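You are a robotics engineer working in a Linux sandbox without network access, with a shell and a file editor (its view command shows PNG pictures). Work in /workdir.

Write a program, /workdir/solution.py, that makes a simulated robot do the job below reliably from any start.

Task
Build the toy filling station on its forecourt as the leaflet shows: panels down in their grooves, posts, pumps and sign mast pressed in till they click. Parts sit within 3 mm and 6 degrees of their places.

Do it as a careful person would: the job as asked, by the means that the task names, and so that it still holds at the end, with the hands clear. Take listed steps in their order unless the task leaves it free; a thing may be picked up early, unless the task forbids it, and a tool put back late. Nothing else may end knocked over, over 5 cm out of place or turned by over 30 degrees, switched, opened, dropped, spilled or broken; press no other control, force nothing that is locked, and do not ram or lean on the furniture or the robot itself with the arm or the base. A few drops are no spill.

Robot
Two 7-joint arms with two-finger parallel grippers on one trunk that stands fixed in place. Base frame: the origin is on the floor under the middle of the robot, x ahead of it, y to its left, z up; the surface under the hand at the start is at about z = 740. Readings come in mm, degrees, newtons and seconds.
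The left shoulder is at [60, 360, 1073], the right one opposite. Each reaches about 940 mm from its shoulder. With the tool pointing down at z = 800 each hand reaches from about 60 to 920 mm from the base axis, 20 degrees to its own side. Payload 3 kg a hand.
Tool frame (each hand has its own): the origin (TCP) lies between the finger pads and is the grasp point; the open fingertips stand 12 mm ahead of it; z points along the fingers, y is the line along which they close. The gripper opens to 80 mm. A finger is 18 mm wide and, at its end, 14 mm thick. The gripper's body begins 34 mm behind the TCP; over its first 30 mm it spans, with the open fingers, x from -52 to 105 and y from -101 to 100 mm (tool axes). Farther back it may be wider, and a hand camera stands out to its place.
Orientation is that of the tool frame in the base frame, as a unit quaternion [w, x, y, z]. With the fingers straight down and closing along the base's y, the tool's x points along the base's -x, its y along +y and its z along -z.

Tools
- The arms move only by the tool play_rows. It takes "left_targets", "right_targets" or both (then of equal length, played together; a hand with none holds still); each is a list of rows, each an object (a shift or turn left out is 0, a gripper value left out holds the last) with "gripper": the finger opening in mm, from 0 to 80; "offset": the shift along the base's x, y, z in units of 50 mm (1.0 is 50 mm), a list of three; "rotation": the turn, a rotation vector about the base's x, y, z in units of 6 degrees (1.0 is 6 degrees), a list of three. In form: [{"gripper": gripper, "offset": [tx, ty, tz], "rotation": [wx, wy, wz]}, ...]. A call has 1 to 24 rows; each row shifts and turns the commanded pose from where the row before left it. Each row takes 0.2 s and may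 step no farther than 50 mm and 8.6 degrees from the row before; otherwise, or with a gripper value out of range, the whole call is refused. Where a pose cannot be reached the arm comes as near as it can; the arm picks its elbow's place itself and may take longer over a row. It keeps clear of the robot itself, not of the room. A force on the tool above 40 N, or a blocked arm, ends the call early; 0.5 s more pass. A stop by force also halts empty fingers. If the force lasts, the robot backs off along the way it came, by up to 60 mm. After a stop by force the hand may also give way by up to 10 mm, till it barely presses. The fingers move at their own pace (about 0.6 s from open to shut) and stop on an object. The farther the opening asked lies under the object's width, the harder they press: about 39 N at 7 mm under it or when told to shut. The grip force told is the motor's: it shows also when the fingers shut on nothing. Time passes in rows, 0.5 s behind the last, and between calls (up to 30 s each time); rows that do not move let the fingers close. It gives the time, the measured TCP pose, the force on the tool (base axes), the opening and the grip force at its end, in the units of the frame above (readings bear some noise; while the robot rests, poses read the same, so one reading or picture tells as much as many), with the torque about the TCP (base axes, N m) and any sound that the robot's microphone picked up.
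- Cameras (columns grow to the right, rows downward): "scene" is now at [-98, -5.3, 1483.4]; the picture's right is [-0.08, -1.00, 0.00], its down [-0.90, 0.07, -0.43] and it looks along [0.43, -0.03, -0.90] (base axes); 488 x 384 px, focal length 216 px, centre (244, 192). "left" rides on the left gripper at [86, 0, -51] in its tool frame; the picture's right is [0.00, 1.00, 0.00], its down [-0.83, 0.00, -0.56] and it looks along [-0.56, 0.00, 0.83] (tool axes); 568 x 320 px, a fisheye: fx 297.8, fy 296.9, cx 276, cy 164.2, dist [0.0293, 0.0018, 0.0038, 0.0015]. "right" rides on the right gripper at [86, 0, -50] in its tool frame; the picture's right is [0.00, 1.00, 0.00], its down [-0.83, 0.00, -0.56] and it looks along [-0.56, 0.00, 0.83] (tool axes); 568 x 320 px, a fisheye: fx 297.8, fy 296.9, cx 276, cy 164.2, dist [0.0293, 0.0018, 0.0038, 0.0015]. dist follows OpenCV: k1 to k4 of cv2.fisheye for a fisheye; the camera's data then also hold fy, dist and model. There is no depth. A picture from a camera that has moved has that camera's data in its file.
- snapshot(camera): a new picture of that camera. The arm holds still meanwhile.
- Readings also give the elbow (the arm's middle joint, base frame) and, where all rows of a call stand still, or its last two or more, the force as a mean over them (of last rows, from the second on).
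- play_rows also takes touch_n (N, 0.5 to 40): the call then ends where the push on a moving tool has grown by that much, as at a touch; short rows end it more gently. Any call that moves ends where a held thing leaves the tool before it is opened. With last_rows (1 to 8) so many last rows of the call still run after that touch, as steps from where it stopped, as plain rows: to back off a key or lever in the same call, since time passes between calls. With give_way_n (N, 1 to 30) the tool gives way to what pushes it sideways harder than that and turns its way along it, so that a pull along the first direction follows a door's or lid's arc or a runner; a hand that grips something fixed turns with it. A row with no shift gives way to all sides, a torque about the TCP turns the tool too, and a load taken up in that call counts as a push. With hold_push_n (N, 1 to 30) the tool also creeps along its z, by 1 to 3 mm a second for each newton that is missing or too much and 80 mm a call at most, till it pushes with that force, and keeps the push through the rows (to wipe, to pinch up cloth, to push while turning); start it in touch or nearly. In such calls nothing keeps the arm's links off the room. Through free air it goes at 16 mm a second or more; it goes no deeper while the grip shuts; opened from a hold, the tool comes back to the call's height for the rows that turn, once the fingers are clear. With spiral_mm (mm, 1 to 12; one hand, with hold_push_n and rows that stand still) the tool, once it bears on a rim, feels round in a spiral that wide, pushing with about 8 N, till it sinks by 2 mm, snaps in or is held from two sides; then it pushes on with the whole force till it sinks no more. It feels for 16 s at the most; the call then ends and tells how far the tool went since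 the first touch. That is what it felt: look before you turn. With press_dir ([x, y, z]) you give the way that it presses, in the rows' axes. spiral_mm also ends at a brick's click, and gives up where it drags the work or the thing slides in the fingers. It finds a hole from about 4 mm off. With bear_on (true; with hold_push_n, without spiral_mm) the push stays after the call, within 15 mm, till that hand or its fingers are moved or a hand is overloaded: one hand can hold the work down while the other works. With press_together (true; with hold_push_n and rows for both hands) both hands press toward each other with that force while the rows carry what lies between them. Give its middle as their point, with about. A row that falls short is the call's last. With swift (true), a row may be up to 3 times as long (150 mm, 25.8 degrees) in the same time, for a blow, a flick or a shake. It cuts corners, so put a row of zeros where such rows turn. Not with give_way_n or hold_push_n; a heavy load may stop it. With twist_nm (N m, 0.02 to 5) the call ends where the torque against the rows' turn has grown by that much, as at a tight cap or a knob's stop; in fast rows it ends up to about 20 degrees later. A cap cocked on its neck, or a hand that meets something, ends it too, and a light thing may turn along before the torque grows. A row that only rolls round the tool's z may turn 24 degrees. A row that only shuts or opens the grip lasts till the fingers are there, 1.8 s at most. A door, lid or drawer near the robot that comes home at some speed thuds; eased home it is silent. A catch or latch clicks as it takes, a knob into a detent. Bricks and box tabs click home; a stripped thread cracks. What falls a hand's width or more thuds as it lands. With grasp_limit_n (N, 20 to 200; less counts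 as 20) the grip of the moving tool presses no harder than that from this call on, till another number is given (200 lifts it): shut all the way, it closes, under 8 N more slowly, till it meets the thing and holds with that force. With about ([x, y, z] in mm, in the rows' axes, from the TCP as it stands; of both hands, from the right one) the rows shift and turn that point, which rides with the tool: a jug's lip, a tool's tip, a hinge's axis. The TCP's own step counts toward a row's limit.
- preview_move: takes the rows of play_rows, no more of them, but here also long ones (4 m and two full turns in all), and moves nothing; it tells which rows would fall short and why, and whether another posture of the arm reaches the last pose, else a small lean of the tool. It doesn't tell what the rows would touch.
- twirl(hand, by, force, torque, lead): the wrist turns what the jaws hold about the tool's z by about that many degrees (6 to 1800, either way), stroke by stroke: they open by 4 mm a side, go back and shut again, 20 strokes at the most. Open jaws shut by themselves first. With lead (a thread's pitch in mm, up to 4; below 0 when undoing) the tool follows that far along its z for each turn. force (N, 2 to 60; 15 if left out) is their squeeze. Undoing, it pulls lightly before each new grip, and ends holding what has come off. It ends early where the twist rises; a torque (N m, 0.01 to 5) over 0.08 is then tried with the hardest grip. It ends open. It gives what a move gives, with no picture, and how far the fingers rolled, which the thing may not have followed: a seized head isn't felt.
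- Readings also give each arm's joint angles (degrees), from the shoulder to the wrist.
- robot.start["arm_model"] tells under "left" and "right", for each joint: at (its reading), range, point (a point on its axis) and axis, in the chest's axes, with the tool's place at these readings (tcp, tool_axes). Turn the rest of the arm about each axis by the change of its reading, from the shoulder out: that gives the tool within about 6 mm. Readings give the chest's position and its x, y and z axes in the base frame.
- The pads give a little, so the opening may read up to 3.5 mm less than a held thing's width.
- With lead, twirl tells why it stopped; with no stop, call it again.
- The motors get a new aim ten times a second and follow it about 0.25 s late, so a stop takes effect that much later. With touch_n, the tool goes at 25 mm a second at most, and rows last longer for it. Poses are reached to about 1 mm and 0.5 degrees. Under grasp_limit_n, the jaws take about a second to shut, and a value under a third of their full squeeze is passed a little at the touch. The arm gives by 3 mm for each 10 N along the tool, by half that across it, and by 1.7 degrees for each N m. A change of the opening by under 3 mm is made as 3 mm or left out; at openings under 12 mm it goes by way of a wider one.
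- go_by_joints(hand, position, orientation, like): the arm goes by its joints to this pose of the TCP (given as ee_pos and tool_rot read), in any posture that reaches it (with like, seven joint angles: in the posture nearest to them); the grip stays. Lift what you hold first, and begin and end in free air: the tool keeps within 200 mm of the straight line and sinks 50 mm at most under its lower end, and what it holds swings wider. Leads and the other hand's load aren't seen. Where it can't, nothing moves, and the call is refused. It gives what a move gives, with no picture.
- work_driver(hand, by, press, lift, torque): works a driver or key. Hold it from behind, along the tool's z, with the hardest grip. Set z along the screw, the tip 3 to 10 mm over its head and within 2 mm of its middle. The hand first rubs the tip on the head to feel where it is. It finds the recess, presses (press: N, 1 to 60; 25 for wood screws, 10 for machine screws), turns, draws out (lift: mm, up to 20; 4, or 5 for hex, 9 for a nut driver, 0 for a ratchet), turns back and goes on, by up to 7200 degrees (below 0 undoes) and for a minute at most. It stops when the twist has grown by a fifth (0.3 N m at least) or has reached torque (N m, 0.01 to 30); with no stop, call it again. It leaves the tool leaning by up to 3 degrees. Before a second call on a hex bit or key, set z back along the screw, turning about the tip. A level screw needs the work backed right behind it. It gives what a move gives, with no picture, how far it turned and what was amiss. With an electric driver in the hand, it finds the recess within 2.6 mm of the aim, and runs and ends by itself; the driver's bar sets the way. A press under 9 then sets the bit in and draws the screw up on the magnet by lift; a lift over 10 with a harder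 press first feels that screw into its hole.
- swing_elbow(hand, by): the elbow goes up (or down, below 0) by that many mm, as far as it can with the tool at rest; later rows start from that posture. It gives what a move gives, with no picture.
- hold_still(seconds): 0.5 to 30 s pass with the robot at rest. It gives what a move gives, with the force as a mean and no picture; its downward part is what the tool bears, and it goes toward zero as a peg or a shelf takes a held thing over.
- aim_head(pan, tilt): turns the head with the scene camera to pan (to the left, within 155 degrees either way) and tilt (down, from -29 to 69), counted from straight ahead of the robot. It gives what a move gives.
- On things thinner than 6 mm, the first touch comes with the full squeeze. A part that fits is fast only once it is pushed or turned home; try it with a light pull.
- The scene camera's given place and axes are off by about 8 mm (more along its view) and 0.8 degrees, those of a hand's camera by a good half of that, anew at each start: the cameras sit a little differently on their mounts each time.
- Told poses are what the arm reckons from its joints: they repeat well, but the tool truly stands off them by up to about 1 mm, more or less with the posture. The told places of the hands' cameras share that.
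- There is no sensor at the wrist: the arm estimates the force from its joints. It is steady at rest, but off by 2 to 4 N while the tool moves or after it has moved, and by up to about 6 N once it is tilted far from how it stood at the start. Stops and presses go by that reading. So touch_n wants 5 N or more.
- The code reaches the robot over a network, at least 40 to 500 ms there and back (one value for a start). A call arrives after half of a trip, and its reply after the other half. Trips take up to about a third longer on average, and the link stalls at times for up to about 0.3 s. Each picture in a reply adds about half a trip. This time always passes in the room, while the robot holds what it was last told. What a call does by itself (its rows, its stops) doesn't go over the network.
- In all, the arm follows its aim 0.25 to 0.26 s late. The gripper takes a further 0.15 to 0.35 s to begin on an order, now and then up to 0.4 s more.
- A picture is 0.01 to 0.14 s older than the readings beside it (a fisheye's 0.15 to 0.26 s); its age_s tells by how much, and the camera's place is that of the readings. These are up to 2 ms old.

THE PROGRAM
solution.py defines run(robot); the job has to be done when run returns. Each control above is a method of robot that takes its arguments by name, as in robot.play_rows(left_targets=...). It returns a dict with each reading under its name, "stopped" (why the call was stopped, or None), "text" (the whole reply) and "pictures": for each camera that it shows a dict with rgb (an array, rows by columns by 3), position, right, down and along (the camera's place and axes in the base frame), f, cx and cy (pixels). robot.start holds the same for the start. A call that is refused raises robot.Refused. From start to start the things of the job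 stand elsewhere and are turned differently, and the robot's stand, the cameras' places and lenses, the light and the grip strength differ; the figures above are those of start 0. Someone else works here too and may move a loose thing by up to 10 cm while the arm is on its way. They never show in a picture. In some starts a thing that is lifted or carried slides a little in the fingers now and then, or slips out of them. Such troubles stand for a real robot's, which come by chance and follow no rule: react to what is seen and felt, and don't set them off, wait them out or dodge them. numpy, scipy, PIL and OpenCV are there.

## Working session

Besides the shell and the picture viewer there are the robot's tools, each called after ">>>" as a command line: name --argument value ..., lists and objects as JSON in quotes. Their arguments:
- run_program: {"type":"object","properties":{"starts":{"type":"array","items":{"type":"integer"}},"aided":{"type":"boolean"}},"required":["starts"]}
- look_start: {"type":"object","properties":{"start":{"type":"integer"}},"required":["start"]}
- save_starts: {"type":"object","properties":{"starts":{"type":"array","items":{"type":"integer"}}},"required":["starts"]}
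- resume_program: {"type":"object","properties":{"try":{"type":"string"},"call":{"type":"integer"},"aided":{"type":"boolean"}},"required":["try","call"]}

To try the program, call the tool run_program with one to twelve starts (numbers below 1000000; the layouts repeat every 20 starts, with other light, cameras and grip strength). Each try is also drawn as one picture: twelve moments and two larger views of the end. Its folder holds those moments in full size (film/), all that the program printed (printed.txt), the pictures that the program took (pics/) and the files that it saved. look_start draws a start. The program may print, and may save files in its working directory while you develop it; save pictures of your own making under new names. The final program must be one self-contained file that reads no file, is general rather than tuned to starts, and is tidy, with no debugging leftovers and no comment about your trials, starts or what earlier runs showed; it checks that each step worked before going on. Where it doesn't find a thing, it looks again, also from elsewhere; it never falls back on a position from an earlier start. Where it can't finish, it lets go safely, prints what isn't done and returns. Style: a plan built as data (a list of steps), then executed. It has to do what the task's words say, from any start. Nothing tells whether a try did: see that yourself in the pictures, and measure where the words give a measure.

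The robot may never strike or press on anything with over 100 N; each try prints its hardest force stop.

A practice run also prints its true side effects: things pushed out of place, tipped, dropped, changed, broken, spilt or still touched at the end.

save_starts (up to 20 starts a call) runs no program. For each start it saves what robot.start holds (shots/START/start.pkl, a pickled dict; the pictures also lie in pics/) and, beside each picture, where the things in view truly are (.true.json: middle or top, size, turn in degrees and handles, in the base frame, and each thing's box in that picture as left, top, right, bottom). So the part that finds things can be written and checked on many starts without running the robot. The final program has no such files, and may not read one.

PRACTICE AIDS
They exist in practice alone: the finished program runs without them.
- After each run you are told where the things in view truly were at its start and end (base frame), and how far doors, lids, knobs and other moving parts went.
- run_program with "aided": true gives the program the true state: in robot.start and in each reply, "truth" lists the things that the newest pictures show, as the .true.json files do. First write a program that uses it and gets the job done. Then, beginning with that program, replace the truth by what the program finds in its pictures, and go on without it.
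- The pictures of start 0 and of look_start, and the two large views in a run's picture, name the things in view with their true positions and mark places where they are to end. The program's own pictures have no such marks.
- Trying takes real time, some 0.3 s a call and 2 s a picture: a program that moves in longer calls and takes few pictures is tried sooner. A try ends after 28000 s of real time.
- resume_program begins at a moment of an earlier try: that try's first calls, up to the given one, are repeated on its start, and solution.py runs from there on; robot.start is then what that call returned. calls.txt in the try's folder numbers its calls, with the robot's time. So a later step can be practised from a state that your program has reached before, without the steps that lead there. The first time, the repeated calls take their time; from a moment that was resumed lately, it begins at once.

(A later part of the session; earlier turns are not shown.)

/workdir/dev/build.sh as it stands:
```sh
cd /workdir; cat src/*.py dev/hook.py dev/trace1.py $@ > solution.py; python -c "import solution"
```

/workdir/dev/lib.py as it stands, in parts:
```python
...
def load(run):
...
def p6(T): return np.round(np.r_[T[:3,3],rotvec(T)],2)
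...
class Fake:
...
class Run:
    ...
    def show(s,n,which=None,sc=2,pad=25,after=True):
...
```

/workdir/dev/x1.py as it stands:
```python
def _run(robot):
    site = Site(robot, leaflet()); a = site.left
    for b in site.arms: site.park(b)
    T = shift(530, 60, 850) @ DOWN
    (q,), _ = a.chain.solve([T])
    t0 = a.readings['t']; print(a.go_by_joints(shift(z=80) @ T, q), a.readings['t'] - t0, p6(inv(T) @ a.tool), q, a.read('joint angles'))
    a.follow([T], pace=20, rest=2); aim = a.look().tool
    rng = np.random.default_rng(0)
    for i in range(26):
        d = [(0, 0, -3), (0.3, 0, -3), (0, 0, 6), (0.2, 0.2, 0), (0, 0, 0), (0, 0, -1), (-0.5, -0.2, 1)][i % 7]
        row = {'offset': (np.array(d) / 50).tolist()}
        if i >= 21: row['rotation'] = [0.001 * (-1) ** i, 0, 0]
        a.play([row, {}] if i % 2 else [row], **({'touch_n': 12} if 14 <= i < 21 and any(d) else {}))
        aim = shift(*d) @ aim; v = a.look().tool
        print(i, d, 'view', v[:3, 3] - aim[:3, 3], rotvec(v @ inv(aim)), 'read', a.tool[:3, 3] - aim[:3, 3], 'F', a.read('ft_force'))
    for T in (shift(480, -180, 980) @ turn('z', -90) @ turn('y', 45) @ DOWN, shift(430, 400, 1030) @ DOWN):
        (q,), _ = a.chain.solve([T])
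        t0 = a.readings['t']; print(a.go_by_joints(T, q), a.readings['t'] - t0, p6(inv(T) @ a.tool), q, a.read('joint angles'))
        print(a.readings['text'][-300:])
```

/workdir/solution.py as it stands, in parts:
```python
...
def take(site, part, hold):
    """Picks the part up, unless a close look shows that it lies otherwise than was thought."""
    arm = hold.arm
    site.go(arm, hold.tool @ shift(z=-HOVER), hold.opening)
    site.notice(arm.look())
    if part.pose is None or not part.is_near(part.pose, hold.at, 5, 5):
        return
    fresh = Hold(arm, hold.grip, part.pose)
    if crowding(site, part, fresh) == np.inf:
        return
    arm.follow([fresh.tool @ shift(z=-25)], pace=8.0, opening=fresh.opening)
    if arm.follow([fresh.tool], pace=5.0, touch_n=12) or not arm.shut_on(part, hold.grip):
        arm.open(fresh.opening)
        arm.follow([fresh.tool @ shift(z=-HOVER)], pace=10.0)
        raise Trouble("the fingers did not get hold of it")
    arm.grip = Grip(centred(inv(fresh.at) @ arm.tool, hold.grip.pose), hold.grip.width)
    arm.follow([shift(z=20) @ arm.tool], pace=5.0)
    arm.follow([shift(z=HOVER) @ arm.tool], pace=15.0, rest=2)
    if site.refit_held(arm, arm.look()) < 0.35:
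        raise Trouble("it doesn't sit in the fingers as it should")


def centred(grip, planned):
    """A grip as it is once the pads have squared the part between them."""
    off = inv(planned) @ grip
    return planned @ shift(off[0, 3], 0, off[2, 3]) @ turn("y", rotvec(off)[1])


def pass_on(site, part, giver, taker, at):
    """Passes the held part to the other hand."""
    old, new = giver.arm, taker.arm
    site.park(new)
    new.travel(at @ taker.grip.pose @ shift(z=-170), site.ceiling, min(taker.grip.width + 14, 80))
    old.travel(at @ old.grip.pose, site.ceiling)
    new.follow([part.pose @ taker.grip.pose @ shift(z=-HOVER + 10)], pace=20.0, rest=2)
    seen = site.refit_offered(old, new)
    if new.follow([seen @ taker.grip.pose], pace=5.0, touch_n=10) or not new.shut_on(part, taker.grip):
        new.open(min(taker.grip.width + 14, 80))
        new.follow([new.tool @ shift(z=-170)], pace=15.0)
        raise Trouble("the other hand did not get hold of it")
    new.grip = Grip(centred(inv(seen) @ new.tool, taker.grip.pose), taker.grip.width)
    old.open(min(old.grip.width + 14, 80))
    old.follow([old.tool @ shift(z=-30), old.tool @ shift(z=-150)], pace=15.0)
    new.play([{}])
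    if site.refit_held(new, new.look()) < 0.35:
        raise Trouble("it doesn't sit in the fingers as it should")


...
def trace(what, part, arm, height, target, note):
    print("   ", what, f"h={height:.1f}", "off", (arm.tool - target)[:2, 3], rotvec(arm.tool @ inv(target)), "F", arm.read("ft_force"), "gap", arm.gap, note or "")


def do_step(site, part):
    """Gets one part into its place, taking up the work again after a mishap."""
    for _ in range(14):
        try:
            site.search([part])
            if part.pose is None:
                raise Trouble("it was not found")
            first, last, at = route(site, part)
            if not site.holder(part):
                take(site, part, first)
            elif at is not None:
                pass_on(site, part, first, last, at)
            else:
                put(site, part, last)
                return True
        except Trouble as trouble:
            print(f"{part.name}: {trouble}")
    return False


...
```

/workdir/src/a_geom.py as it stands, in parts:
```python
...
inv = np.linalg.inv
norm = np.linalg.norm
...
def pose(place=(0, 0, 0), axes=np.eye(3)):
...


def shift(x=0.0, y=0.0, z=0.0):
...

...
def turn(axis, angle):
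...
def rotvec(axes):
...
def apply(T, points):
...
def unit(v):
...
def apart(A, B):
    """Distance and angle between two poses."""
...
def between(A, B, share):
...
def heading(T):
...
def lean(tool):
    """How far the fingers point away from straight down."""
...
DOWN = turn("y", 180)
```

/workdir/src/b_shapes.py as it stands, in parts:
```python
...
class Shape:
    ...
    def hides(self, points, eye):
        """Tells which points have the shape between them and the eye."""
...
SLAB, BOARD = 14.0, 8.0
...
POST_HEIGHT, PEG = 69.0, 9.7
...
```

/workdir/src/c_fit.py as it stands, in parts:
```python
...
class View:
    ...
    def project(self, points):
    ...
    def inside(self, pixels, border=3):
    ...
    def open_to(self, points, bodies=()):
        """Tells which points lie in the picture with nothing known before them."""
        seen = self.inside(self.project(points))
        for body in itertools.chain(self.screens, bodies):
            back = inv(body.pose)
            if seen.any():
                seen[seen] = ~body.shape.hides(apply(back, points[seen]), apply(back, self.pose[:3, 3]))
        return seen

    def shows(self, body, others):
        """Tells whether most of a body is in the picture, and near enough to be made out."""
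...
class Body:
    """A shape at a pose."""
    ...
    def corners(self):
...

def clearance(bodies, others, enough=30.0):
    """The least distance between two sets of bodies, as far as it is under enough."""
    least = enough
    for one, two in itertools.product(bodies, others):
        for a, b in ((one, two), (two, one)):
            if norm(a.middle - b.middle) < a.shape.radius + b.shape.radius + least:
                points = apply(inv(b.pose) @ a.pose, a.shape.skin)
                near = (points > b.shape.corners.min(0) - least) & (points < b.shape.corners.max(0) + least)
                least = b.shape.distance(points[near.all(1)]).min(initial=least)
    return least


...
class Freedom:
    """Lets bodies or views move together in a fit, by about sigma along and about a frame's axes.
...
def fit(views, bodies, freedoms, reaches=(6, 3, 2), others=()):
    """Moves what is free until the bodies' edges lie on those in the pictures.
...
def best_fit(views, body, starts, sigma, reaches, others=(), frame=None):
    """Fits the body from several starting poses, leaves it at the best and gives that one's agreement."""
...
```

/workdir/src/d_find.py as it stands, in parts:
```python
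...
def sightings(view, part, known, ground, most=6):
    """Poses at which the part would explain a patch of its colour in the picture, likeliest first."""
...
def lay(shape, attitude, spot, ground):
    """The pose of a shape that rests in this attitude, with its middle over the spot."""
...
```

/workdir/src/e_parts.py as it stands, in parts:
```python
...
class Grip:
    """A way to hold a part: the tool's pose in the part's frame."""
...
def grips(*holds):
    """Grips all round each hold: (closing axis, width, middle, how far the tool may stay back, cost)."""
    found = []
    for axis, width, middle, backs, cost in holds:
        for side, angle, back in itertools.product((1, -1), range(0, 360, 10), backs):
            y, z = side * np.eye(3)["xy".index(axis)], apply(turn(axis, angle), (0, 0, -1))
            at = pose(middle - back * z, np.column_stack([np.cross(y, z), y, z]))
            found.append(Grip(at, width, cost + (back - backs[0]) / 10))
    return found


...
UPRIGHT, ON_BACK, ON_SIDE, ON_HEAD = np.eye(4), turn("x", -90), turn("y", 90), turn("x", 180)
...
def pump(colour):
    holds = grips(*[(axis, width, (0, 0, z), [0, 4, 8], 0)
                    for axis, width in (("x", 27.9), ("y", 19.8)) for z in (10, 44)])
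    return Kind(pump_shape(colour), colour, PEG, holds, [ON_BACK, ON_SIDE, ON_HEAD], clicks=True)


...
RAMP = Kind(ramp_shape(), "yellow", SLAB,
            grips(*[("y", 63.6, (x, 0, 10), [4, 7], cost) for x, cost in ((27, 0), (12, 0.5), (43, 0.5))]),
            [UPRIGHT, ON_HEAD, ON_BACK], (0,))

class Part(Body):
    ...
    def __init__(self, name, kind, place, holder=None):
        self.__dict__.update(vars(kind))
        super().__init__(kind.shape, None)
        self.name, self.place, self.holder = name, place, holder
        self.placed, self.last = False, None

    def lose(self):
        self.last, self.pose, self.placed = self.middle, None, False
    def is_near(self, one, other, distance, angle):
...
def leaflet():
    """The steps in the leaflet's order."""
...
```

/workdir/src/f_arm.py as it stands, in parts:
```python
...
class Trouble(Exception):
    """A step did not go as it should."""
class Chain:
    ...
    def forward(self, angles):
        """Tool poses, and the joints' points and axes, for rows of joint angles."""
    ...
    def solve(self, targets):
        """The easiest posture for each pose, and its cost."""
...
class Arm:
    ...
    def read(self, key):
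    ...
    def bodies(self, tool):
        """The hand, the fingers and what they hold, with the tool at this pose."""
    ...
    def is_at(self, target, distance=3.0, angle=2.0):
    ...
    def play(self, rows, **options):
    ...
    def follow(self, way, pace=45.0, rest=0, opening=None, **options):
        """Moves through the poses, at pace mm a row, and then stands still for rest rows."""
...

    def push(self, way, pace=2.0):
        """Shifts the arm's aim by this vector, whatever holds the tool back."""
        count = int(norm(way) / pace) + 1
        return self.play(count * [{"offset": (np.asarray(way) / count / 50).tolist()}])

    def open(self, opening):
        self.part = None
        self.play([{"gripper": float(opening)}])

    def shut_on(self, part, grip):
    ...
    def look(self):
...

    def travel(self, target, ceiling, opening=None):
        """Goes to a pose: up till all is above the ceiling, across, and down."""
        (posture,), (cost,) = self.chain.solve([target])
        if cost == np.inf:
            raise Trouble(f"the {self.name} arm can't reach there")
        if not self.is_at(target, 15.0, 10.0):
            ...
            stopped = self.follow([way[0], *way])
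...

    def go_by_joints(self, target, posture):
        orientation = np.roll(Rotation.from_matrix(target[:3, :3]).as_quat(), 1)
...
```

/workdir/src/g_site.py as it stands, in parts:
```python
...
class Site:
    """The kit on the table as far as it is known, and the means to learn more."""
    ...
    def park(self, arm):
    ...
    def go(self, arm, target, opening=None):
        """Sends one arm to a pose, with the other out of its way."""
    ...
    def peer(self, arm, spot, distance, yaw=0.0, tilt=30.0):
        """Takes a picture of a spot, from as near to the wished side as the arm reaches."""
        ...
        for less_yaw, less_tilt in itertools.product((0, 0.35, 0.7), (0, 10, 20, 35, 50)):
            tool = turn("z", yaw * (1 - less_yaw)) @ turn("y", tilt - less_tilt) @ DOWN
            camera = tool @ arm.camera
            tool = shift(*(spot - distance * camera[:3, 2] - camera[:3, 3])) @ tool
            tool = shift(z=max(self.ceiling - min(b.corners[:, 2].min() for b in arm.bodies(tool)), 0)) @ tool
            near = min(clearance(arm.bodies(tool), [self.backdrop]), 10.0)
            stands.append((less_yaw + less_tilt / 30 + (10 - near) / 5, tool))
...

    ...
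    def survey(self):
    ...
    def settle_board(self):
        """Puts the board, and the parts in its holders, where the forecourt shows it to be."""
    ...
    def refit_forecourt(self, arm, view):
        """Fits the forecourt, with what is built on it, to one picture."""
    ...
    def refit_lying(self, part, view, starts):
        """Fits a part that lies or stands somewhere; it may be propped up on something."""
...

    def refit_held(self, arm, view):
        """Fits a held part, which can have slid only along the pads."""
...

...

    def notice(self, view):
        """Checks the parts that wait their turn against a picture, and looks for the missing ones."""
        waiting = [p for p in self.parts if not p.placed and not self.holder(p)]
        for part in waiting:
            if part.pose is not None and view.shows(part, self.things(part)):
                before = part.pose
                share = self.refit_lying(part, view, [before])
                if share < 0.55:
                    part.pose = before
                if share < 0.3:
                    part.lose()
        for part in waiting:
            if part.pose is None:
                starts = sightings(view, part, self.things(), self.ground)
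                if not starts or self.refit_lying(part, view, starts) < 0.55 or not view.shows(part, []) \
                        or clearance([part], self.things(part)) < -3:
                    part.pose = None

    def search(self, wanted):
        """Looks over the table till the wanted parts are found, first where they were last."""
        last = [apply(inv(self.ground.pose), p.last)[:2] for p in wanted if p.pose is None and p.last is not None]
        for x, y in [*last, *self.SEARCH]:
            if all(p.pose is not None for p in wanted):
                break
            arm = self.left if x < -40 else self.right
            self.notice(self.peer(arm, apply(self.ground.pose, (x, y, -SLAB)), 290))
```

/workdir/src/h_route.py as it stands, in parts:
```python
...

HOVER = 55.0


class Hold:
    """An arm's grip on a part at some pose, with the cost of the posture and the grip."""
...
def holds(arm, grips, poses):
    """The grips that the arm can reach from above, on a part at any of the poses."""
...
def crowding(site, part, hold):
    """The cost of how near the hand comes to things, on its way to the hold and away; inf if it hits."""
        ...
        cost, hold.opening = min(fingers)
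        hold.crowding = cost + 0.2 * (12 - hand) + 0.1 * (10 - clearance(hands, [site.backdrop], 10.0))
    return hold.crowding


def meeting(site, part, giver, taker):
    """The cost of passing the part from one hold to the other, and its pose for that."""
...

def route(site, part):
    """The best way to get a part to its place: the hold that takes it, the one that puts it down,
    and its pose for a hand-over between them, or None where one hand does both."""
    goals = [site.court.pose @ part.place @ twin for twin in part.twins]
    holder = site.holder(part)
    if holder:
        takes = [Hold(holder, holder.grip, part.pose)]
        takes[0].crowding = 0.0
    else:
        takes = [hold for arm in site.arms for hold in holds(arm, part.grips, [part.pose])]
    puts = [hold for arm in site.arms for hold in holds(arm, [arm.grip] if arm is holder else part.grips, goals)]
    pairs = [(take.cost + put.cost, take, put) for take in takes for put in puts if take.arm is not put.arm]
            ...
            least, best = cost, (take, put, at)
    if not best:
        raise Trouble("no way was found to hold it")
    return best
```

```bash
cd /workdir && python - <<'E'
import re
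def sub(f,a,b):
    s=open(f).read(); assert s.count(a)==1,(f,a,s.count(a)); open(f,'w').write(s.replace(a,b))
# ---- c_fit
sub('src/c_fit.py','''        seen = self.inside(self.project(points))
        for body in itertools.chain(self.screens, bodies):
            back = inv(body.pose)
            if seen.any():
                seen[seen] = ~body.shape.hides(apply(back, points[seen]), apply(back, self.pose[:3, 3]))
        return seen
''','''        seen = self.inside(self.project(points))
        seen[seen] = in_sight(points[seen], self.pose[:3, 3], [*self.screens, *bodies])
        return seen
''')
sub('src/c_fit.py','''def clearance(bodies''','''def in_sight(points, eye, bodies):
    """Tells which points have none of the bodies between them and the eye."""
    seen = np.ones(len(points), bool)
    for body in bodies:
        if seen.any():
            back = inv(body.pose)
            seen[seen] = ~body.shape.hides(apply(back, points[seen]), apply(back, eye))
    return seen


def clearance(bodies''')
# ---- e_parts
sub('src/e_parts.py','''            y, z = side * np.eye(3)["xy".index(axis)], apply(turn(axis, angle), (0, 0, -1))
''','''            y = side * np.eye(3)["xyz".index(axis)]
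            z = apply(turn(axis, angle), np.roll(y, 1))
''')
sub('src/e_parts.py','''    holds = grips(*[(axis, width, (0, 0, z), [0, 4, 8], 0)
                    for axis, width in (("x", 27.9), ("y", 19.8)) for z in (10, 44)])
''','''    holds = grips(*[(axis, width, (0, 0, z), [0, 4, 8], 0)
                    for axis, width in (("x", 27.9), ("y", 19.8)) for z in (10, 44)],
                  ("z", 63.4, (0, 0, 22), [0, 4, 8], 2))
''')
sub('src/e_parts.py','''            grips(*[("y", 63.6, (x, 0, 10), [4, 7], cost) for x, cost in ((27, 0), (12, 0.5), (43, 0.5))]),
''','''            grips(*[("y", 63.6, (x, 0, 10), [4, 7, 15], cost) for x, cost in ((27, 0), (12, 0.5), (43, 0.5))],
                  *[("x", 54.8, (27.7, y, 10), [4, 7, 15], 3) for y in (-25, 25)]),
''')
sub('src/e_parts.py','''        self.placed, self.last = False, None
''','''        self.placed, self.last = False, None
        self.top = kind.shape.corners[:, 2].max()
''')
# ---- f_arm
s=open('src/f_arm.py').read()
a=s.index('    def push(self'); b=s.index('    def open(self')
s=s[:a]+'''    def push(self, *shifts, pace=2.0, **options):
        """Shifts the arm's aim by these vectors in turn, whatever holds the tool back."""
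        counts = [int(norm(way) / pace) + 1 for way in shifts]
        return self.play([{"offset": (np.asarray(way) / count / 50).tolist()}
                          for way, count in zip(shifts, counts) for _ in range(count)], **options)

    def home_in(self, point, spot):
        """Brings a point of the held part right over a spot.

        The arm does not follow very small steps, so each correction goes by way of a larger one.
        """
        aside = np.array([2.0, 2.0, 0.0])
        for _ in range(10):
            miss = (spot - apply(self.part.pose, point)) * (1, 1, 0)
            if norm(miss) < 0.27:
                break
            self.push(aside, 0.6 * miss - aside, pace=5.0)

'''+s[b:]
a=s.index('    def travel(self'); b=s.index('    def go_by_joints')
s=s[:a]+'''    def facing(self, spot, distance, yaw, tilt):
        """The tool's pose at which the camera has the spot in the middle of its picture."""
        tool = turn("z", yaw) @ turn("y", tilt) @ DOWN
        camera = tool @ self.camera
        return shift(*(spot - distance * camera[:3, 2] - camera[:3, 3])) @ tool

    def raised(self, tool, ceiling):
        """The pose, lifted if need be till the hand and its load are above the ceiling."""
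        return shift(z=max(ceiling - min(b.corners[:, 2].min() for b in self.bodies(tool)), 0)) @ tool

    def travel(self, target, ceiling, opening=None):
        """Goes to a pose: up till all is above the ceiling, across, and down."""
        (posture,), (cost,) = self.chain.solve([target])
        if cost == np.inf:
            raise Trouble(f"the {self.name} arm can't reach there")
        if not self.is_at(target, 15.0, 10.0):
            start, angles, shares = self.tool, self.read("joint angles"), np.linspace(0, 1, 7)
            turns = self.chain.forward(angles + np.outer(shares[1:-1], posture - angles))[0]
            way = [self.raised(pose(between(start, target, share)[:3, 3], T[:3, :3]), ceiling)
                   for share, T in zip(shares, [start, *turns, target])]
            if self.follow([way[0], *way]):
                raise Trouble(f"the {self.name} arm was stopped on its way")
            strain = (self.chain.strain(self.read("joint angles")[None])[0] ** 2).sum()
            if strain > cost + 1.5 or not self.is_at(way[-1], 5.0, 3.0):
                self.follow([self.raised(self.tool, ceiling + 50)])
                self.go_by_joints(self.raised(target, ceiling + 50), posture)
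        if self.follow([target], pace=20.0, rest=2, opening=opening, **self.guard) or not self.is_at(target):
            raise Trouble(f"the {self.name} arm did not get there")

'''.replace(', **self.guard','')+s[b:]
open('src/f_arm.py','w').write(s)
# ---- g_site
sub('src/g_site.py','''            tool = turn("z", yaw * (1 - less_yaw)) @ turn("y", tilt - less_tilt) @ DOWN
            camera = tool @ arm.camera
            tool = shift(*(spot - distance * camera[:3, 2] - camera[:3, 3])) @ tool
            tool = shift(z=max(self.ceiling - min(b.corners[:, 2].min() for b in arm.bodies(tool)), 0)) @ tool
''','''            tool = arm.raised(arm.facing(spot, distance, yaw * (1 - less_yaw), tilt - less_tilt), self.ceiling)
''')
s=open('src/g_site.py').read()
a=s.index('    def refit_held'); b=s.index('    def notice')
s=s[:a]+'''    def look_twice(self, arm):
        """Pictures from both hands, each fitted to the forecourt, in the working arm's reckoning."""
        watcher = self.other(arm)
        arm.play([{}])
        own, other = arm.look(), watcher.look()
        other.screens += arm.bodies(own.tool)[:2]
        shares, seen = [self.refit_forecourt(watcher, other)], self.court.pose
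        shares.append(self.refit_forecourt(arm, own))
        other.pose = self.court.pose @ inv(seen) @ other.pose
        return [own, other]

    def refit_held(self, arm, views, loose=0.7):
        """Fits a held part, which can have slid only along the pads. Tells whether it lay as was thought."""
        part, others, tool = arm.part, self.things(), arm.tool
        thought = tool @ inv(arm.grip.pose)
        share = best_fit(views, part, [thought], (2, loose, 2, 0.3, 1.5, 0.3), (6, 4, 3, 2), others, tool)
        near = part.pose
        if share < 0.65:
            slides = itertools.product((-7, 0, 7), (-5, 2, 9), (-24, -12, 0, 12, 24))
            starts = [tool @ shift(x, 0, z) @ turn("y", angle) @ inv(tool) @ thought for x, z, angle in slides]
            slid = best_fit(views, part, starts, (5, loose, 5, 0.3, 8, 0.3), (9, 5, 3, 2), others, tool)
            share, part.pose = (slid, part.pose) if slid > max(share + 0.06, 0.45) else (share, near)
        if share < 0.35:
            part.pose = thought
            raise Trouble("it can't be made out in the fingers")
        arm.grip = Grip(inv(part.pose) @ tool, arm.grip.width)
        return part.is_near(part.pose, thought, 4, 4)

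    def is_seated(self, part, views):
        """Tells whether the pictures show the part in its place."""
        place = self.court.pose @ part.place
        share = best_fit(views, part, [place], (2, 2, 3, 2, 2, 2), (8, 5, 3, 2), self.things(part))
        seated = share > 0.45 and part.is_near(part.pose, place, 2.5, 4)
        print("   sits", round(share, 2), p6(inv(place) @ part.pose))
        if seated:
            part.pose, part.placed = place, True
        elif share > 0.45:
            part.placed = False
        else:
            part.lose()
        return seated

'''+s[b:]
a=s.index('        for part in waiting:\n            if part.pose is None:')
s=s[:a]+'''        for part in waiting:
            starts = sightings(view, part, self.things(), self.ground) if part.pose is None else []
            if starts:
                share = self.refit_lying(part, view, starts)
                if share > 0.35 and clearance([part], self.things(part)) > -3:
                    part.last = part.middle
                    if share > 0.55 and view.shows(part, []):
                        continue
                part.pose = None

    def search(self, wanted):
        """Looks over the table till the wanted parts are found, first where they were last glimpsed."""
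        rounds, visited = iter(self.SEARCH), []
        while any(part.pose is None for part in wanted):
            hints = [part.last for part in wanted if part.pose is None and part.last is not None]
            hints = [hint for hint in hints if all(norm((hint - spot)[:2]) > 25 for spot in visited)]
            visited += hints[:1]
            x, y = apply(inv(self.ground.pose), hints[0])[:2] if hints else next(rounds, (None, None))
            if x is None:
                break
            arm = self.left if x < -40 else self.right
            self.notice(self.peer(arm, apply(self.ground.pose, (x, y, -SLAB)), 225 if hints else 290))


'''
open('src/g_site.py','w').write(s)
# ---- h_route
sub('src/h_route.py','''        hold.crowding = cost + 0.2 * (12 - hand) + 0.1 * (10 - clearance(hands, [site.backdrop], 10.0))
''','''        cost += 0.2 * (12 - hand) + 0.1 * (10 - clearance(hands, [site.backdrop], 10.0))
        eye = (shift(z=20) @ hold.tool @ hold.arm.camera)[:3, 3]
        seen = in_sight(apply(shift(z=PEG + 1) @ hold.at, part.shape.point[::4]), eye, things).mean()
        hold.crowding = cost + 5 * (1 - seen)
''')
sub('src/h_route.py','''    holder = site.holder(part)
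    if holder:
        takes = [Hold(holder, holder.grip, part.pose)]
        takes[0].crowding = 0.0
    else:
        takes = [hold for arm in site.arms for hold in holds(arm, part.grips, [part.pose])]
    puts''','''    holder, takes = site.holder(part), ways_to_take(site, part)
    puts''')
sub('src/h_route.py','''def route(site, part):
    """The best way to get a part to its place: the hold that takes it, the one that puts it down,
    and its pose for a hand-over between them, or None where one hand does both."""
''','''def ways_to_take(site, part):
    """The holds on a part where it lies, or the one that a hand has on it."""
    holder = site.holder(part)
    if not holder:
        return [hold for arm in site.arms for hold in holds(arm, part.grips, [part.pose])]
    hold = Hold(holder, holder.grip, part.pose)
    hold.crowding = 0.0
    return [hold]


def route(site, part):
    """The best way to get a part to its place, if there is one: the hold that takes it, the one
    that puts it down, and its pose for a hand-over between them, or None where one hand does both."""
''')
sub('src/h_route.py','''    if not best:
        raise Trouble("no way was found to hold it")
    return best
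''','''    return best


def detour(site, part):
    """A way to a spot with room all round: the hold that takes the part and the one that lays it there."""
    takes = sorted(ways_to_take(site, part), key=lambda hold: hold.cost)
    takes = itertools.islice((hold for hold in takes if crowding(site, part, hold) < np.inf), 6)
    take = min(takes, key=lambda hold: hold.cost + hold.crowding, default=None)
    if not take:
        raise Trouble("no way was found to take hold of it")
    attitude = DOWN @ inv(take.grip.pose) if lean(take.tool) > 41 else part.pose
    spots = [apply(site.ground.pose, (*spot, 0)) for spot in CLEARINGS]
    poses = [lay(part.shape, turn("z", yaw) @ pose(axes=attitude[:3, :3]), spot, site.ground)
             for spot in spots if norm((spot - part.middle)[:2]) > 30 for yaw in range(0, 360, 30)]
    lays = holds(take.arm, [take.grip], poses)
    for hold in lays:
        room = clearance([Body(part.shape, hold.at)], site.things(part), 25.0)
        hold.cost += (25 - room) / 3 + norm((hold.tool - take.tool)[:3, 3]) / 200 if room > 6 else np.inf
    for hold in sorted(lays, key=lambda hold: hold.cost):
        if hold.cost + crowding(site, part, hold) < np.inf:
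            return take, hold
    raise Trouble("no room was found to lay it down")


def vantage(site, arm, travel):
    """A pose from which the other hand's camera shows the held part from the side, all the way down."""
    watcher, part, things = site.other(arm), arm.part, site.things()
    work = [body for z in (-travel, 0, HOVER - travel) for body in arm.bodies(shift(z=z) @ arm.tool)]
    points, spot = apply(part.pose, part.shape.point[::3]), part.middle - (0, 0, 25)
    stands = [watcher.facing(spot, distance, -watcher.side * yaw, tilt)
              for distance in (240, 270, 300, 330) for yaw in range(30, 136, 15) for tilt in (-12, -26)]
    costs = watcher.chain.solve(stands)[1]
    for i, tool in enumerate(stands):
        eye = (tool @ watcher.camera)[:3, 3]
        seen = in_sight(points, eye, things + arm.bodies(arm.tool)[:2]).mean()
        costs[i] += 8 * (1 - seen) + 4 * (1 - abs(unit(eye - spot) @ arm.tool[:3, 1])) + norm(eye - spot) / 50
    for i in np.argsort(costs)[:np.isfinite(costs).sum()]:
        hand = watcher.bodies(stands[i])
        if clearance(hand, [*things, site.backdrop]) > 15 and clearance(hand, work) > 25:
            return stands[i]
    raise Trouble("the other hand finds no place to watch from")
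''')
sub('src/h_route.py','''HOVER = 55.0
''','''HOVER = 55.0
CLEARINGS = [(x, y) for x in (210, 260, 310, 360) for y in (-45, 0, 45)] + [(x, -138) for x in (-60, 0, 60)] \\
    + [(-260, 40), (-340, 70), (-260, -45)]
''')
E
cat > src/i_job.py <<'E'
# ---------------------------------------------------------------- doing the steps

def take(site, part, hold):
    """Picks the part up, unless a close look shows that it lies otherwise than was thought."""
    arm = hold.arm
    site.go(arm, hold.tool @ shift(z=-HOVER), hold.opening)
    site.notice(arm.look())
    if part.pose is None or not part.is_near(part.pose, hold.at, 5, 5):
        return
    fresh = Hold(arm, hold.grip, part.pose)
    if crowding(site, part, fresh) == np.inf:
        return
    arm.follow([fresh.tool @ shift(z=-25)], pace=8.0, opening=fresh.opening)
    if arm.follow([fresh.tool], pace=5.0, touch_n=12) or not arm.shut_on(part, hold.grip):
        arm.open(fresh.opening)
        arm.follow([fresh.tool @ shift(z=-HOVER)], pace=10.0)
        raise Trouble("the fingers did not get hold of it")
    arm.grip = Grip(centred(inv(fresh.at) @ arm.tool, hold.grip.pose), hold.grip.width)
    arm.push((0, 0, 20), pace=5.0)
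    arm.push((0, 0, 40), pace=15.0)


def centred(grip, planned):
    """A grip as it is once the pads have squared the part between them."""
    off = inv(planned) @ grip
    return planned @ shift(off[0, 3], 0, off[2, 3]) @ turn("y", rotvec(off)[1])


def let_go(arm, opening):
    """Opens the fingers and draws them off the part."""
    arm.open(opening)
    arm.push(-20 * arm.tool[:3, 2], pace=5.0)
    arm.push((20 - HOVER) * arm.tool[:3, 2], pace=12.0)


def lay_aside(site, part):
    """Lays the part down where a hand can take it afresh."""
    first, last = detour(site, part)
    if not site.holder(part):
        take(site, part, first)
    if site.holder(part):
        site.go(last.arm, shift(z=25) @ last.tool)
        last.arm.push((0, 0, -27), touch_n=7)
        let_go(last.arm, last.opening)
        site.notice(last.arm.look())


def pass_on(site, part, giver, taker, at):
    """Passes the held part to the other hand, unless a look shows that it has slid."""
    old, new = giver.arm, taker.arm
    opening = min(taker.grip.width + 14, 80)
    site.park(new)
    new.travel(at @ taker.grip.pose @ shift(z=-170), site.ceiling, opening)
    old.travel(at @ old.grip.pose, site.ceiling)
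    new.follow([part.pose @ taker.grip.pose @ shift(z=-45)], pace=20.0, rest=2)
    try:
        old.play([{}])
        view = new.look()
        view.screens += old.bodies(old.tool)[:2]
        if not site.refit_held(old, [view], loose=2.0):
            return
        seen = part.pose
        if new.follow([seen @ taker.grip.pose], pace=5.0, touch_n=10) or not new.shut_on(part, taker.grip):
            new.open(opening)
            raise Trouble("the other hand did not get hold of it")
        new.grip = Grip(centred(inv(seen) @ new.tool, taker.grip.pose), taker.grip.width)
        old.open(min(old.grip.width + 14, 80))
    finally:
        empty = old if new.part else new
        empty.push(-30 * empty.tool[:3, 2], pace=10.0)
        empty.push(-100 * empty.tool[:3, 2], pace=25.0)
    new.play([{}])


def put(site, part, hold):
    """Brings the held part into its place while the other hand watches, and presses it home."""
    arm, place = hold.arm, inv(site.court.pose) @ hold.at

    def above(height):
        return site.court.pose @ place @ shift(z=height) @ arm.grip.pose

    def height():
        return (inv(site.court.pose @ place) @ part.pose)[2, 3]

    site.go(arm, above(part.lead + 16))
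    site.other(arm).travel(vantage(site, arm, part.lead + 16), site.ceiling, 80)
    for attempt in range(8):
        if not site.refit_held(arm, site.look_twice(arm)):
            return
        arm.heard = ""
        arm.follow([above(part.lead + 3)], pace=4.0)
        arm.home_in((0, 0, part.nose), apply(site.court.pose @ place, (0, 0, part.nose)))
        trace("gate", part, arm, height(), site.court.pose @ place, "")
        stopped = arm.push((0, 0, part.lead - 5 - height()), touch_n=20)
        trace("enter", part, arm, height(), site.court.pose @ place, stopped)
        if height() > part.lead - 3 and part.clicks and attempt >= 2:
            arm.play([{}], hold_push_n=8, spiral_mm=2, press_dir=[0, 0, -1])
            trace("spiral", part, arm, height(), site.court.pose @ place, "")
        if height() < part.lead - 3:
            stopped = arm.push((0, 0, 1.5 - height()), pace=4.0, touch_n=12)
            trace("down", part, arm, height(), site.court.pose @ place, stopped)
            if height() < 4 and (press(arm, 32.0) if part.clicks else not press(arm, 6.0)):
                break
        arm.push((0, 0, part.lead + 9 - height()), pace=4.0)
    else:
        raise Trouble("it would not go into its place")
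    trace("home", part, arm, height(), site.court.pose @ place, "")
    let_go(arm, hold.opening)
    part.pose = site.court.pose @ place
    if not site.is_seated(part, site.look_twice(arm)):
        raise Trouble("it does not sit in its place")


def press(arm, force):
    """Presses down till it clicks or the force is reached, and eases off. Tells whether it clicked."""
    start, aim, clicks = arm.tool[2, 3], 0.0, arm.heard.count("snap")
    for step in (min(force / 2, 7.0), *[2.0] * 6):
        if arm.push((0, 0, -step)):
            return "snap" in arm.heard
        aim -= step
        if arm.heard.count("snap") > clicks or arm.read("ft_force")[2] > force - 2.5:
            break
    arm.push((0, 0, arm.tool[2, 3] - start - aim - 0.5))
    return "snap" in arm.heard


def trace(what, part, arm, height, place, note):
    off = inv(place) @ part.pose
    print("   ", what, f"h={height:.1f}", "nose", apply(off, (0, 0, part.nose))[:2], rotvec(off), "F", arm.read("ft_force"), "gap", arm.gap, note or "")


def do_step(site, part):
    """Gets one part into its place, taking up the work again after a mishap."""
    for _ in range(14):
        try:
            site.search([part])
            if part.pose is None:
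                return False
            way = route(site, part)
            if not way:
                lay_aside(site, part)
            elif not site.holder(part):
                take(site, part, way[0])
            elif way[2] is not None:
                pass_on(site, part, *way)
            else:
                put(site, part, way[1])
        except Trouble as trouble:
            print(f"{part.name}: {trouble}")
        if part.placed:
            return True
    return False


def run(robot):
    plan = leaflet()
    site = Site(robot, plan)
    site.survey()
    for part in plan:
        print(part.name, site.left.readings["t"])
        if not do_step(site, part):
            break
    for arm in site.arms:
        site.park(arm)
E
python - <<'E'
def sub(f,a,b):
    s=open(f).read(); assert s.count(a)==1,(f,a,s.count(a)); open(f,'w').write(s.replace(a,b))
sub('/workdir/src/e_parts.py','''        self.top = kind.shape.corners[:, 2].max()
''','''        self.nose, self.top = kind.shape.corners[:, 2].min(), kind.shape.corners[:, 2].max()
''')
E
cat > dev/trace1.py <<'E'
def _trace(cls, name, show):
    f = getattr(cls, name)
    def g(*a, **k):
        r = f(*a, **k)
        text = show(r, *a, **k)
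        if text: print(f'   [{LOG.n}] {name}', text)
        return r
    setattr(cls, name, g)
_trace(Site, 'refit_lying', lambda r, s, p, v, st: f'{p.name} {r:.2f} n={len(st)} {p.middle} d={norm(p.middle-v.pose[:3,3]):.0f}' if r<0.55 or len(st)>1 else '')
_trace(Site, 'refit_forecourt', lambda r, s, a, v: f'{a.name} {r:.2f} {p6(inv(a.forecourt)@s.court.pose)}' if r < 0.7 or apart(a.forecourt, s.court.pose)[0] > 1.5 else '')
_trace(Site, 'calibrate', lambda r, s, a: f'{a.name} {p6(a.mount)} {p6(a.forecourt)}')
_trace(Arm, 'go_by_joints', lambda r, a, t, q: f'{a.name} {r} {t[:3,3]} {np.round(a.read("joint angles"))}')
_rh = Site.refit_held
def _refit_held(s, arm, views, **k):
    g = arm.grip.pose
    try: return _rh(s, arm, views, **k)
    finally:
        sh = [fit([v], [arm.part], [Freedom([arm.part], np.zeros(6))], (2,), s.things())[0] for v in views]
        print(f'   [{LOG.n}] held', ' '.join(f'{a:.2f}/{b}' for a, b in sh), f'moved {p6(inv(arm.grip.pose) @ g)} gap {arm.gap}')
Site.refit_held = _refit_held
def _hs(h): return f'{h.arm.name[0]} w{h.grip.width} at{np.round(h.grip.pose[:3,3])} lean{lean(h.tool):.0f} yaw{heading(h.tool@DOWN):.0f} c{h.cost:.1f}+{h.crowding:.1f}'
_rt = route
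def route(site, part):
    t = _time.process_time(); r = _rt(site, part)
    if not r: print(f'   [{LOG.n}] NO ROUTE')
    elif not site.holder(part) or r[2] is not None or r[1].cost > 2: print(f'   [{LOG.n}] route {_time.process_time()-t:.1f}s', _hs(r[0]) if not site.holder(part) else '', '->', _hs(r[1]), '' if r[2] is None else f'meet {np.round(apply(r[2], part.shape.middle))}')
    return r
_vt = vantage
def vantage(site, arm, travel):
    r = _vt(site, arm, travel); print(f'   [{LOG.n}] vantage yaw{heading(r@DOWN):.0f} lean{lean(r):.0f} d{norm((r@site.other(arm).camera)[:3,3]-arm.part.middle):.0f}'); return r
_dt = detour
def detour(site, part):
    r = _dt(site, part); print(f'   [{LOG.n}] detour', _hs(r[0]), '->', _hs(r[1]), r[1].tool[:3, 3]); return r
E
cat > dev/t_plan.py <<'E'
exec(open('/workdir/dev/lib.py').read())
import json,time,sys
def mksite(n):
    st=pickle.load(open(f'/workdir/shots/{n}/start.pkl','rb'))
    T={x['name']:x for x in json.load(open(f'/workdir/shots/{n}/pics/000_scene.true.json'))['things']}
    site=Site(Fake(st),leaflet()); b=T['filling station kit board']['centre']
    site.court.pose=shift(b[0]+15,b[1]+20,762)@turn('z',-90); site.settle_board()
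    for p,nm in zip(site.parts[7:],('red shop roof','yellow sign mast','red toy fuel pump','green toy fuel pump','black toy ramp')):
        t=T[nm]; att=turn('z',t['yaw'])
        if t['tilt']>45: att=turn('z',t['yaw']+180)@ON_BACK if t['foot_top_z'][1]<773 else turn('z',t['yaw']+180)@ON_SIDE
        p.pose=lay(p.shape,att,np.array(t['centre']),site.ground)
    return site
def hs(h): return f'{h.arm.name[0]} w{h.grip.width} at{np.round(h.grip.pose[:3,3])} lean{lean(h.tool):.0f} yaw{heading(h.tool@DOWN):.0f} c{h.cost:.1f}+{h.crowding:.1f}'
def watch(site,p,b):
    arm=b.arm; T=shift(z=p.lead+16)@b.tool
    arm.readings[arm.name+'_ee_pos']=T[:3,3]; arm.readings[arm.name+'_tool_rot']=np.roll(Rotation.from_matrix(T[:3,:3]).as_quat(),1); arm.readings[arm.name+'_finger_gap']=b.grip.width
    arm.part,arm.grip=p,b.grip; p.pose=T@inv(b.grip.pose)
    try:
        r=vantage(site,arm,p.lead+16); w=site.other(arm); eye=(r@w.camera)[:3,3]
        return f'| yaw{heading(r@DOWN):.0f} lean{lean(r):.0f} d{norm(eye-p.middle):.0f} ax{abs(unit(eye-p.middle)@T[:3,1]):.1f} c{w.chain.solve([r])[1][0]:.1f}'
    except Trouble: return 'NO VANTAGE'
    finally: arm.part=None; arm.readings[arm.name+'_finger_gap']=80
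if __name__=='__main__':
  for n in map(int,sys.argv[2:]):
    site=mksite(n); print('start',n,site.court.pose[:2,3])
    for i,p in enumerate(site.parts):
        t=time.time()
        if i>=int(sys.argv[1]):
          try:
            way=route(site,p)
            if not way:
                a,b=detour(site,p); print('  ',p.name,'DETOUR',hs(a),'->',hs(b),np.round(apply(inv(site.court.pose),b.tool[:3,3]))); p.pose=b.at; way=route(site,p)
            a,b,at=way; print(f' {p.name[:6]:6s}{time.time()-t:3.0f}s',hs(a),'->',hs(b),'' if at is None else 'meet %.1f'%(meeting(site,p,a,b)[0]),watch(site,p,b))
          except (Trouble,TypeError) as e: print(' ',p.name,'FAIL',e,round(time.time()-t,1))
        p.pose=site.court.pose@p.place; p.placed=True
E
sh dev/build.sh; python dev/t_plan.py 0 4 1
```

```text
start 4 [505. -10.]
 post 1  1s l w16.0 at[ 0.  0. 59.] lean10 yaw0 c0.4+0.0 -> l w16.0 at[ 0.  0. 59.] lean10 yaw0 c0.3+0.0  | yaw45 lean26 d258 ax0.6 c0.2
 post 2  1s l w16.0 at[ 0.  0. 59.] lean10 yaw0 c0.8+0.0 -> l w16.0 at[ 0.  0. 59.] lean10 yaw0 c0.4+0.0  | yaw45 lean26 d258 ax0.6 c0.2
 post 3  1s l w16.0 at[ 0.  0. 59.] lean10 yaw0 c1.2+0.0 -> l w16.0 at[ 0.  0. 59.] lean10 yaw0 c0.3+0.0  | yaw75 lean26 d288 ax0.9 c0.2
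 post 4  1s l w16.0 at[ 0.  0. 59.] lean10 yaw0 c1.4+0.0 -> l w16.0 at[ 0.  0. 59.] lean10 yaw0 c0.3+0.0  | yaw75 lean26 d288 ax0.9 c0.3
 yellow  1s l w4.0 at[ 0.  0. 60.] lean10 yaw-90 c0.3+0.7 -> l w4.0 at[ 0.  0. 60.] lean10 yaw-90 c0.3+2.0  | yaw30 lean26 d288 ax0.8 c0.2
 blue w  1s l w4.0 at[ 0.  0. 60.] lean10 yaw-90 c0.4+0.5 -> l w4.0 at[ 0.  0. 60.] lean10 yaw0 c0.3+1.9  | yaw75 lean26 d288 ax0.9 c0.1
 red do  1s l w4.0 at[ 0.  0. 60.] lean10 yaw-90 c0.3+0.4 -> l w4.0 at[ 0.  0. 60.] lean10 yaw-90 c0.3+1.6  | yaw135 lean26 d288 ax0.6 c0.1
 roof    0s r w15.9 at[-0.  0. 25.] lean0 yaw14 c0.5+0.0 -> r w15.9 at[-0.  0. 25.] lean0 yaw90 c0.8+0.0  | yaw-135 lean26 d288 ax0.6 c0.2
 sign m  6s r w13.5 at[ 0. -7.  6.] lean0 yaw136 c0.2+0.0 -> l w14.2 at[ 0.  0. 85.] lean0 yaw-90 c0.9+0.0 meet 3.6 | yaw135 lean26 d288 ax0.6 c0.2
 red pu  6s l w27.9 at[ 0. -8.  9.] lean10 yaw5 c2.6+0.0 -> r w19.8 at[ 0.  0. 48.] lean0 yaw90 c0.5+0.8 meet 3.8 | yaw-30 lean26 d288 ax0.8 c1.0
 green   6s r w27.9 at[ 0. -8. 13.] lean20 yaw-176 c2.4+1.0 -> l w27.9 at[ 0.  1. 52.] lean10 yaw0 c2.0+0.8 meet 3.6 | yaw135 lean26 d258 ax0.6 c0.1
 ramp    2s r w63.6 at[27.  0. 25.] lean0 yaw-83 c4.0+1.2 -> r w63.6 at[27.  0. 25.] lean0 yaw90 c1.2+0.2  | yaw-30 lean26 d288 ax0.8 c0.4
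start 1 [705.  40.]
 post 1  1s l w16.0 at[ 0.  0. 59.] lean0 yaw-90 c0.1+0.0 -> l w16.0 at[ 0.  0. 59.] lean0 yaw-90 c0.3+0.0  | yaw30 lean26 d288 ax0.8 c0.1
 post 2  1s l w16.0 at[ 0.  0. 59.] lean0 yaw-90 c0.1+0.0 -> l w16.0 at[ 0.  0. 59.] lean0 yaw-90 c0.5+0.0  | yaw30 lean26 d288 ax0.8 c0.1
 post 3  1s l w16.0 at[ 0.  0. 59.] lean0 yaw-90 c0.1+0.0 -> l w16.0 at[ 0.  0. 59.] lean0 yaw-90 c0.1+0.0  | yaw30 lean26 d288 ax0.8 c0.1
 post 4  1s l w16.0 at[ 0.  0. 59.] lean0 yaw-90 c0.1+0.0 -> l w16.0 at[ 0.  0. 59.] lean0 yaw-90 c0.2+0.0  | yaw30 lean26 d288 ax0.8 c0.1
 yellow  0s l w4.0 at[ 0.  0. 60.] lean0 yaw-90 c0.3+0.7 -> l w4.0 at[ 0.  0. 60.] lean0 yaw-90 c0.4+2.5  | yaw30 lean26 d288 ax0.8 c0.1
 blue w  1s l w4.0 at[ 0.  0. 60.] lean10 yaw-90 c0.4+0.5 -> l w4.0 at[ 0.  0. 60.] lean10 yaw180 c0.5+1.9  | yaw90 lean26 d288 ax0.9 c0.2
 red do  0s l w4.0 at[ 0.  0. 60.] lean10 yaw-90 c0.4+0.4 -> l w4.0 at[ 0.  0. 60.] lean10 yaw-90 c0.5+1.6  | yaw30 lean26 d288 ax0.8 c0.1
 roof    1s r w15.9 at[-2.  0. 25.] lean20 yaw72 c1.5+0.3 -> r w15.9 at[-2.  0. 25.] lean20 yaw90 c4.2+0.3  | yaw-30 lean26 d288 ax0.8 c0.1
 sign m  7s l w13.5 at[ 0. -7.  6.] lean0 yaw1 c1.2+0.7 -> r w39.8 at[ 0.  0. 85.] lean10 yaw-180 c0.6+0.0 meet 3.5 | yaw-45 lean26 d288 ax0.6 c0.1
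 red pu  6s r w27.9 at[ 0. -8.  9.] lean10 yaw90 c1.2+0.0 -> l w19.8 at[ 1.  0. 52.] lean10 yaw90 c2.3+1.2 meet 3.6 | yaw45 lean26 d259 ax0.6 c0.1
 green   4s r w63.4 at[-0. -8. 22.] lean0 yaw83 c3.2+0.0 -> l w27.9 at[ 0.  1. 48.] lean20 yaw0 c2.1+1.1 meet 5.1 | yaw105 lean26 d288 ax0.9 c0.3
 ramp    1s r w63.6 at[27.  0. 14.] lean0 yaw8 c0.2+0.0 -> r w63.6 at[27.  0. 14.] lean0 yaw90 c0.1+0.3  | yaw-30 lean26 d288 ax0.8 c0.2
```

```bash
cd /workdir && sed -i 's/hold.crowding = cost + 5 \* (1 - seen)/hold.crowding = cost + 6 * max(0.6 - seen, 0)/' src/h_route.py && sh dev/build.sh && (python dev/t_plan.py 7 0 2 3 5 6 7 8 9 10 11 12 13 14 15 16 17 18 19 > /tmp/plan.txt 2>&1 &)
```

```text
(no output)
```

>>> run_program --starts '[4]' --aided true

```text
start 4: the program ran to its end; ended at 981 s after 560 calls; force stops 0; side effects: fs ramp is still touched; picture: runs/012_start4/film.png
truly, at the start (base frame, mm): red door panel middle [500.0, 200.0, 782.0], turned -90.0 degrees; blue window panel middle [500.0, 300.0, 782.0], turned -90.0 degrees; yellow wall panel middle [585.0, 200.0, 782.0], turned -90.0 degrees; red shop roof middle [552.0, -426.0, 762.0], turned 14.0 degrees; black toy ramp middle [360.0, -260.0, 758.0], turned 97.0 degrees; grooved post middle [410.0, 175.0, 792.0], turned -90.0 degrees; grooved post middle [410.0, 230.0, 792.0], turned -90.0 degrees; grooved post middle [410.0, 285.0, 792.0], turned -90.0 degrees; grooved post middle [410.0, 340.0, 792.0], turned -90.0 degrees; red toy fuel pump middle [336.0, -138.0, 758.0], turned 95.0 degrees; green toy fuel pump middle [553.0, -204.0, 758.0], turned -86.0 degrees; yellow sign mast middle [454.0, -191.0, 755.0], turned -134.0 degrees; toy forecourt middle [505.0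, -16.0, 755.0], turned -90.0 degrees; filling station kit board middle [490.0, -30.0, 752.0], turned -90.0 degrees; filling station leaflet middle [800.0, -83.0, 873.0], turned -83.0 degrees
truly, at the end (base frame, mm): red door panel middle [509.0, 55.0, 796.0], turned -90.0 degrees; blue window panel middle [545.0, 92.0, 797.0], turned 0.0 degrees; yellow wall panel middle [581.0, 56.0, 796.0], turned -90.0 degrees; red shop roof middle [545.0, 55.0, 846.0], turned 90.0 degrees; black toy ramp middle [430.0, -400.0, 1021.0], turned -180.0 degrees; grooved post middle [581.0, 92.0, 796.0], turned -90.0 degrees; grooved post middle [581.0, 20.0, 796.0], turned -90.0 degrees; grooved post middle [509.0, 92.0, 796.0], turned -90.0 degrees; grooved post middle [509.0, 20.0, 796.0], turned -90.0 degrees; red toy fuel pump middle [527.0, -40.0, 784.0], turned 90.0 degrees; green toy fuel pump middle [527.0, -96.0, 784.0], turned -90.0 degrees; yellow sign mast middle [577.0, -96.0, 805.0], turned 90.0 degrees; blue plug middle [537.0, 662.0, 746.0], turned -90.0 degrees; blue lead middle [420.0, 685.0, 742.0]; blue plug middle [537.0, 708.0, 746.0], turned -90.0 degrees; red t-shirt middle [783.0, 452.0, 772.0], its own corners (two of the hem, then the upper outer ends) [[704.0, 447.0, 741.0], [776.0, 456.0, 741.0], [832.0, 353.0, 741.0], [728.0, 528.0, 741.0]], the middle of its top edge [866.0, 430.0, 745.0], 20% lying open
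 there; nothing moved [323.35 -73.35 941.2 ] [ 20.   2.  33. 147. -61.  17.  82.]
ramp: the left arm did not get there
   [474] vantage yaw-30 lean26 d288
   [476] go_by_joints left it found no way there; nothing moved [323.37 -73.47 941.2 ] [ 16.   2.  38. 147. -61.  17.  82.]
ramp: the left arm did not get there
   [480] vantage yaw-30 lean26 d288
   [482] go_by_joints left it found no way there; nothing moved [323.37 -73.37 941.2 ] [  6.   3.  47. 147. -64.  18.  85.]
ramp: the left arm did not get there
   [486] vantage yaw-30 lean26 d288
   [488] go_by_joints left it found no way there; nothing moved [323.56 -73.27 941.2 ] [ -2.   4.  56. 146. -65.  18.  85.]
ramp: the left arm did not get there
   [492] vantage yaw-30 lean26 d288
   [494] go_by_joints left it found no way there; nothing moved [323.37 -73.64 941.2 ] [-18.   6.  72. 146. -66.  21.  86.]
ramp: the left arm did not get there
   [498] vantage yaw-30 lean26 d288
   [500] go_by_joints left it found no way there; nothing moved [323.57 -73.37 941.2 ] [-41. -12.  98. 151. -30.   8.  61.]
ramp: the left arm did not get there
   [504] vantage yaw-30 lean26 d288
   [506] go_by_joints left it found no way there; nothing moved [323.07 -73.27 941.2 ] [-38. -12.  95. 151. -29.   8.  60.]
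ramp: the left arm did not get there
   [510] vantage yaw-30 lean26 d288
   [512] go_by_joints left it found no way there; nothing moved [323.67 -73.27 941.2 ] [-39. -12.  96. 151. -27.   8.  58.]
ramp: the left arm did not get there
   [516] vantage yaw-30 lean26 d288
   [518] go_by_joints left it found no way there; nothing moved [323.47 -73.37 941.2 ] [-41. -12.  98. 151. -27.   7.  58.]
ramp: the left arm did not get there
   [522] vantage yaw-30 lean26 d288
   [524] go_by_joints left it found no way there; nothing moved [323.09 -73.29 941.2 ] [-40. -13.  97. 152. -24.   6.  55.]
ramp: the left arm did not get there
   [528] vantage yaw-30 lean26 d288
   [530] go_by_joints left it found no way there; nothing moved [323.19 -73.29 941.2 ] [-40. -13.  98. 152. -24.   7.  55.]
ramp: the left arm did not get there
   [534] vantage yaw-30 lean26 d288
   [536] go_by_joints left it found no way there; nothing moved [323.77 -73.37 941.2 ] [-39. -12.  96. 152. -24.   7.  55.]
ramp: the left arm did not get there
   [540] vantage yaw-30 lean26 d288
   [542] go_by_joints left it found no way there; nothing moved [323.27 -73.17 941.2 ] [-36. -14.  94. 152. -21.   7.  54.]
ramp: the left arm did not get there
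calls 547 cpu 85
```

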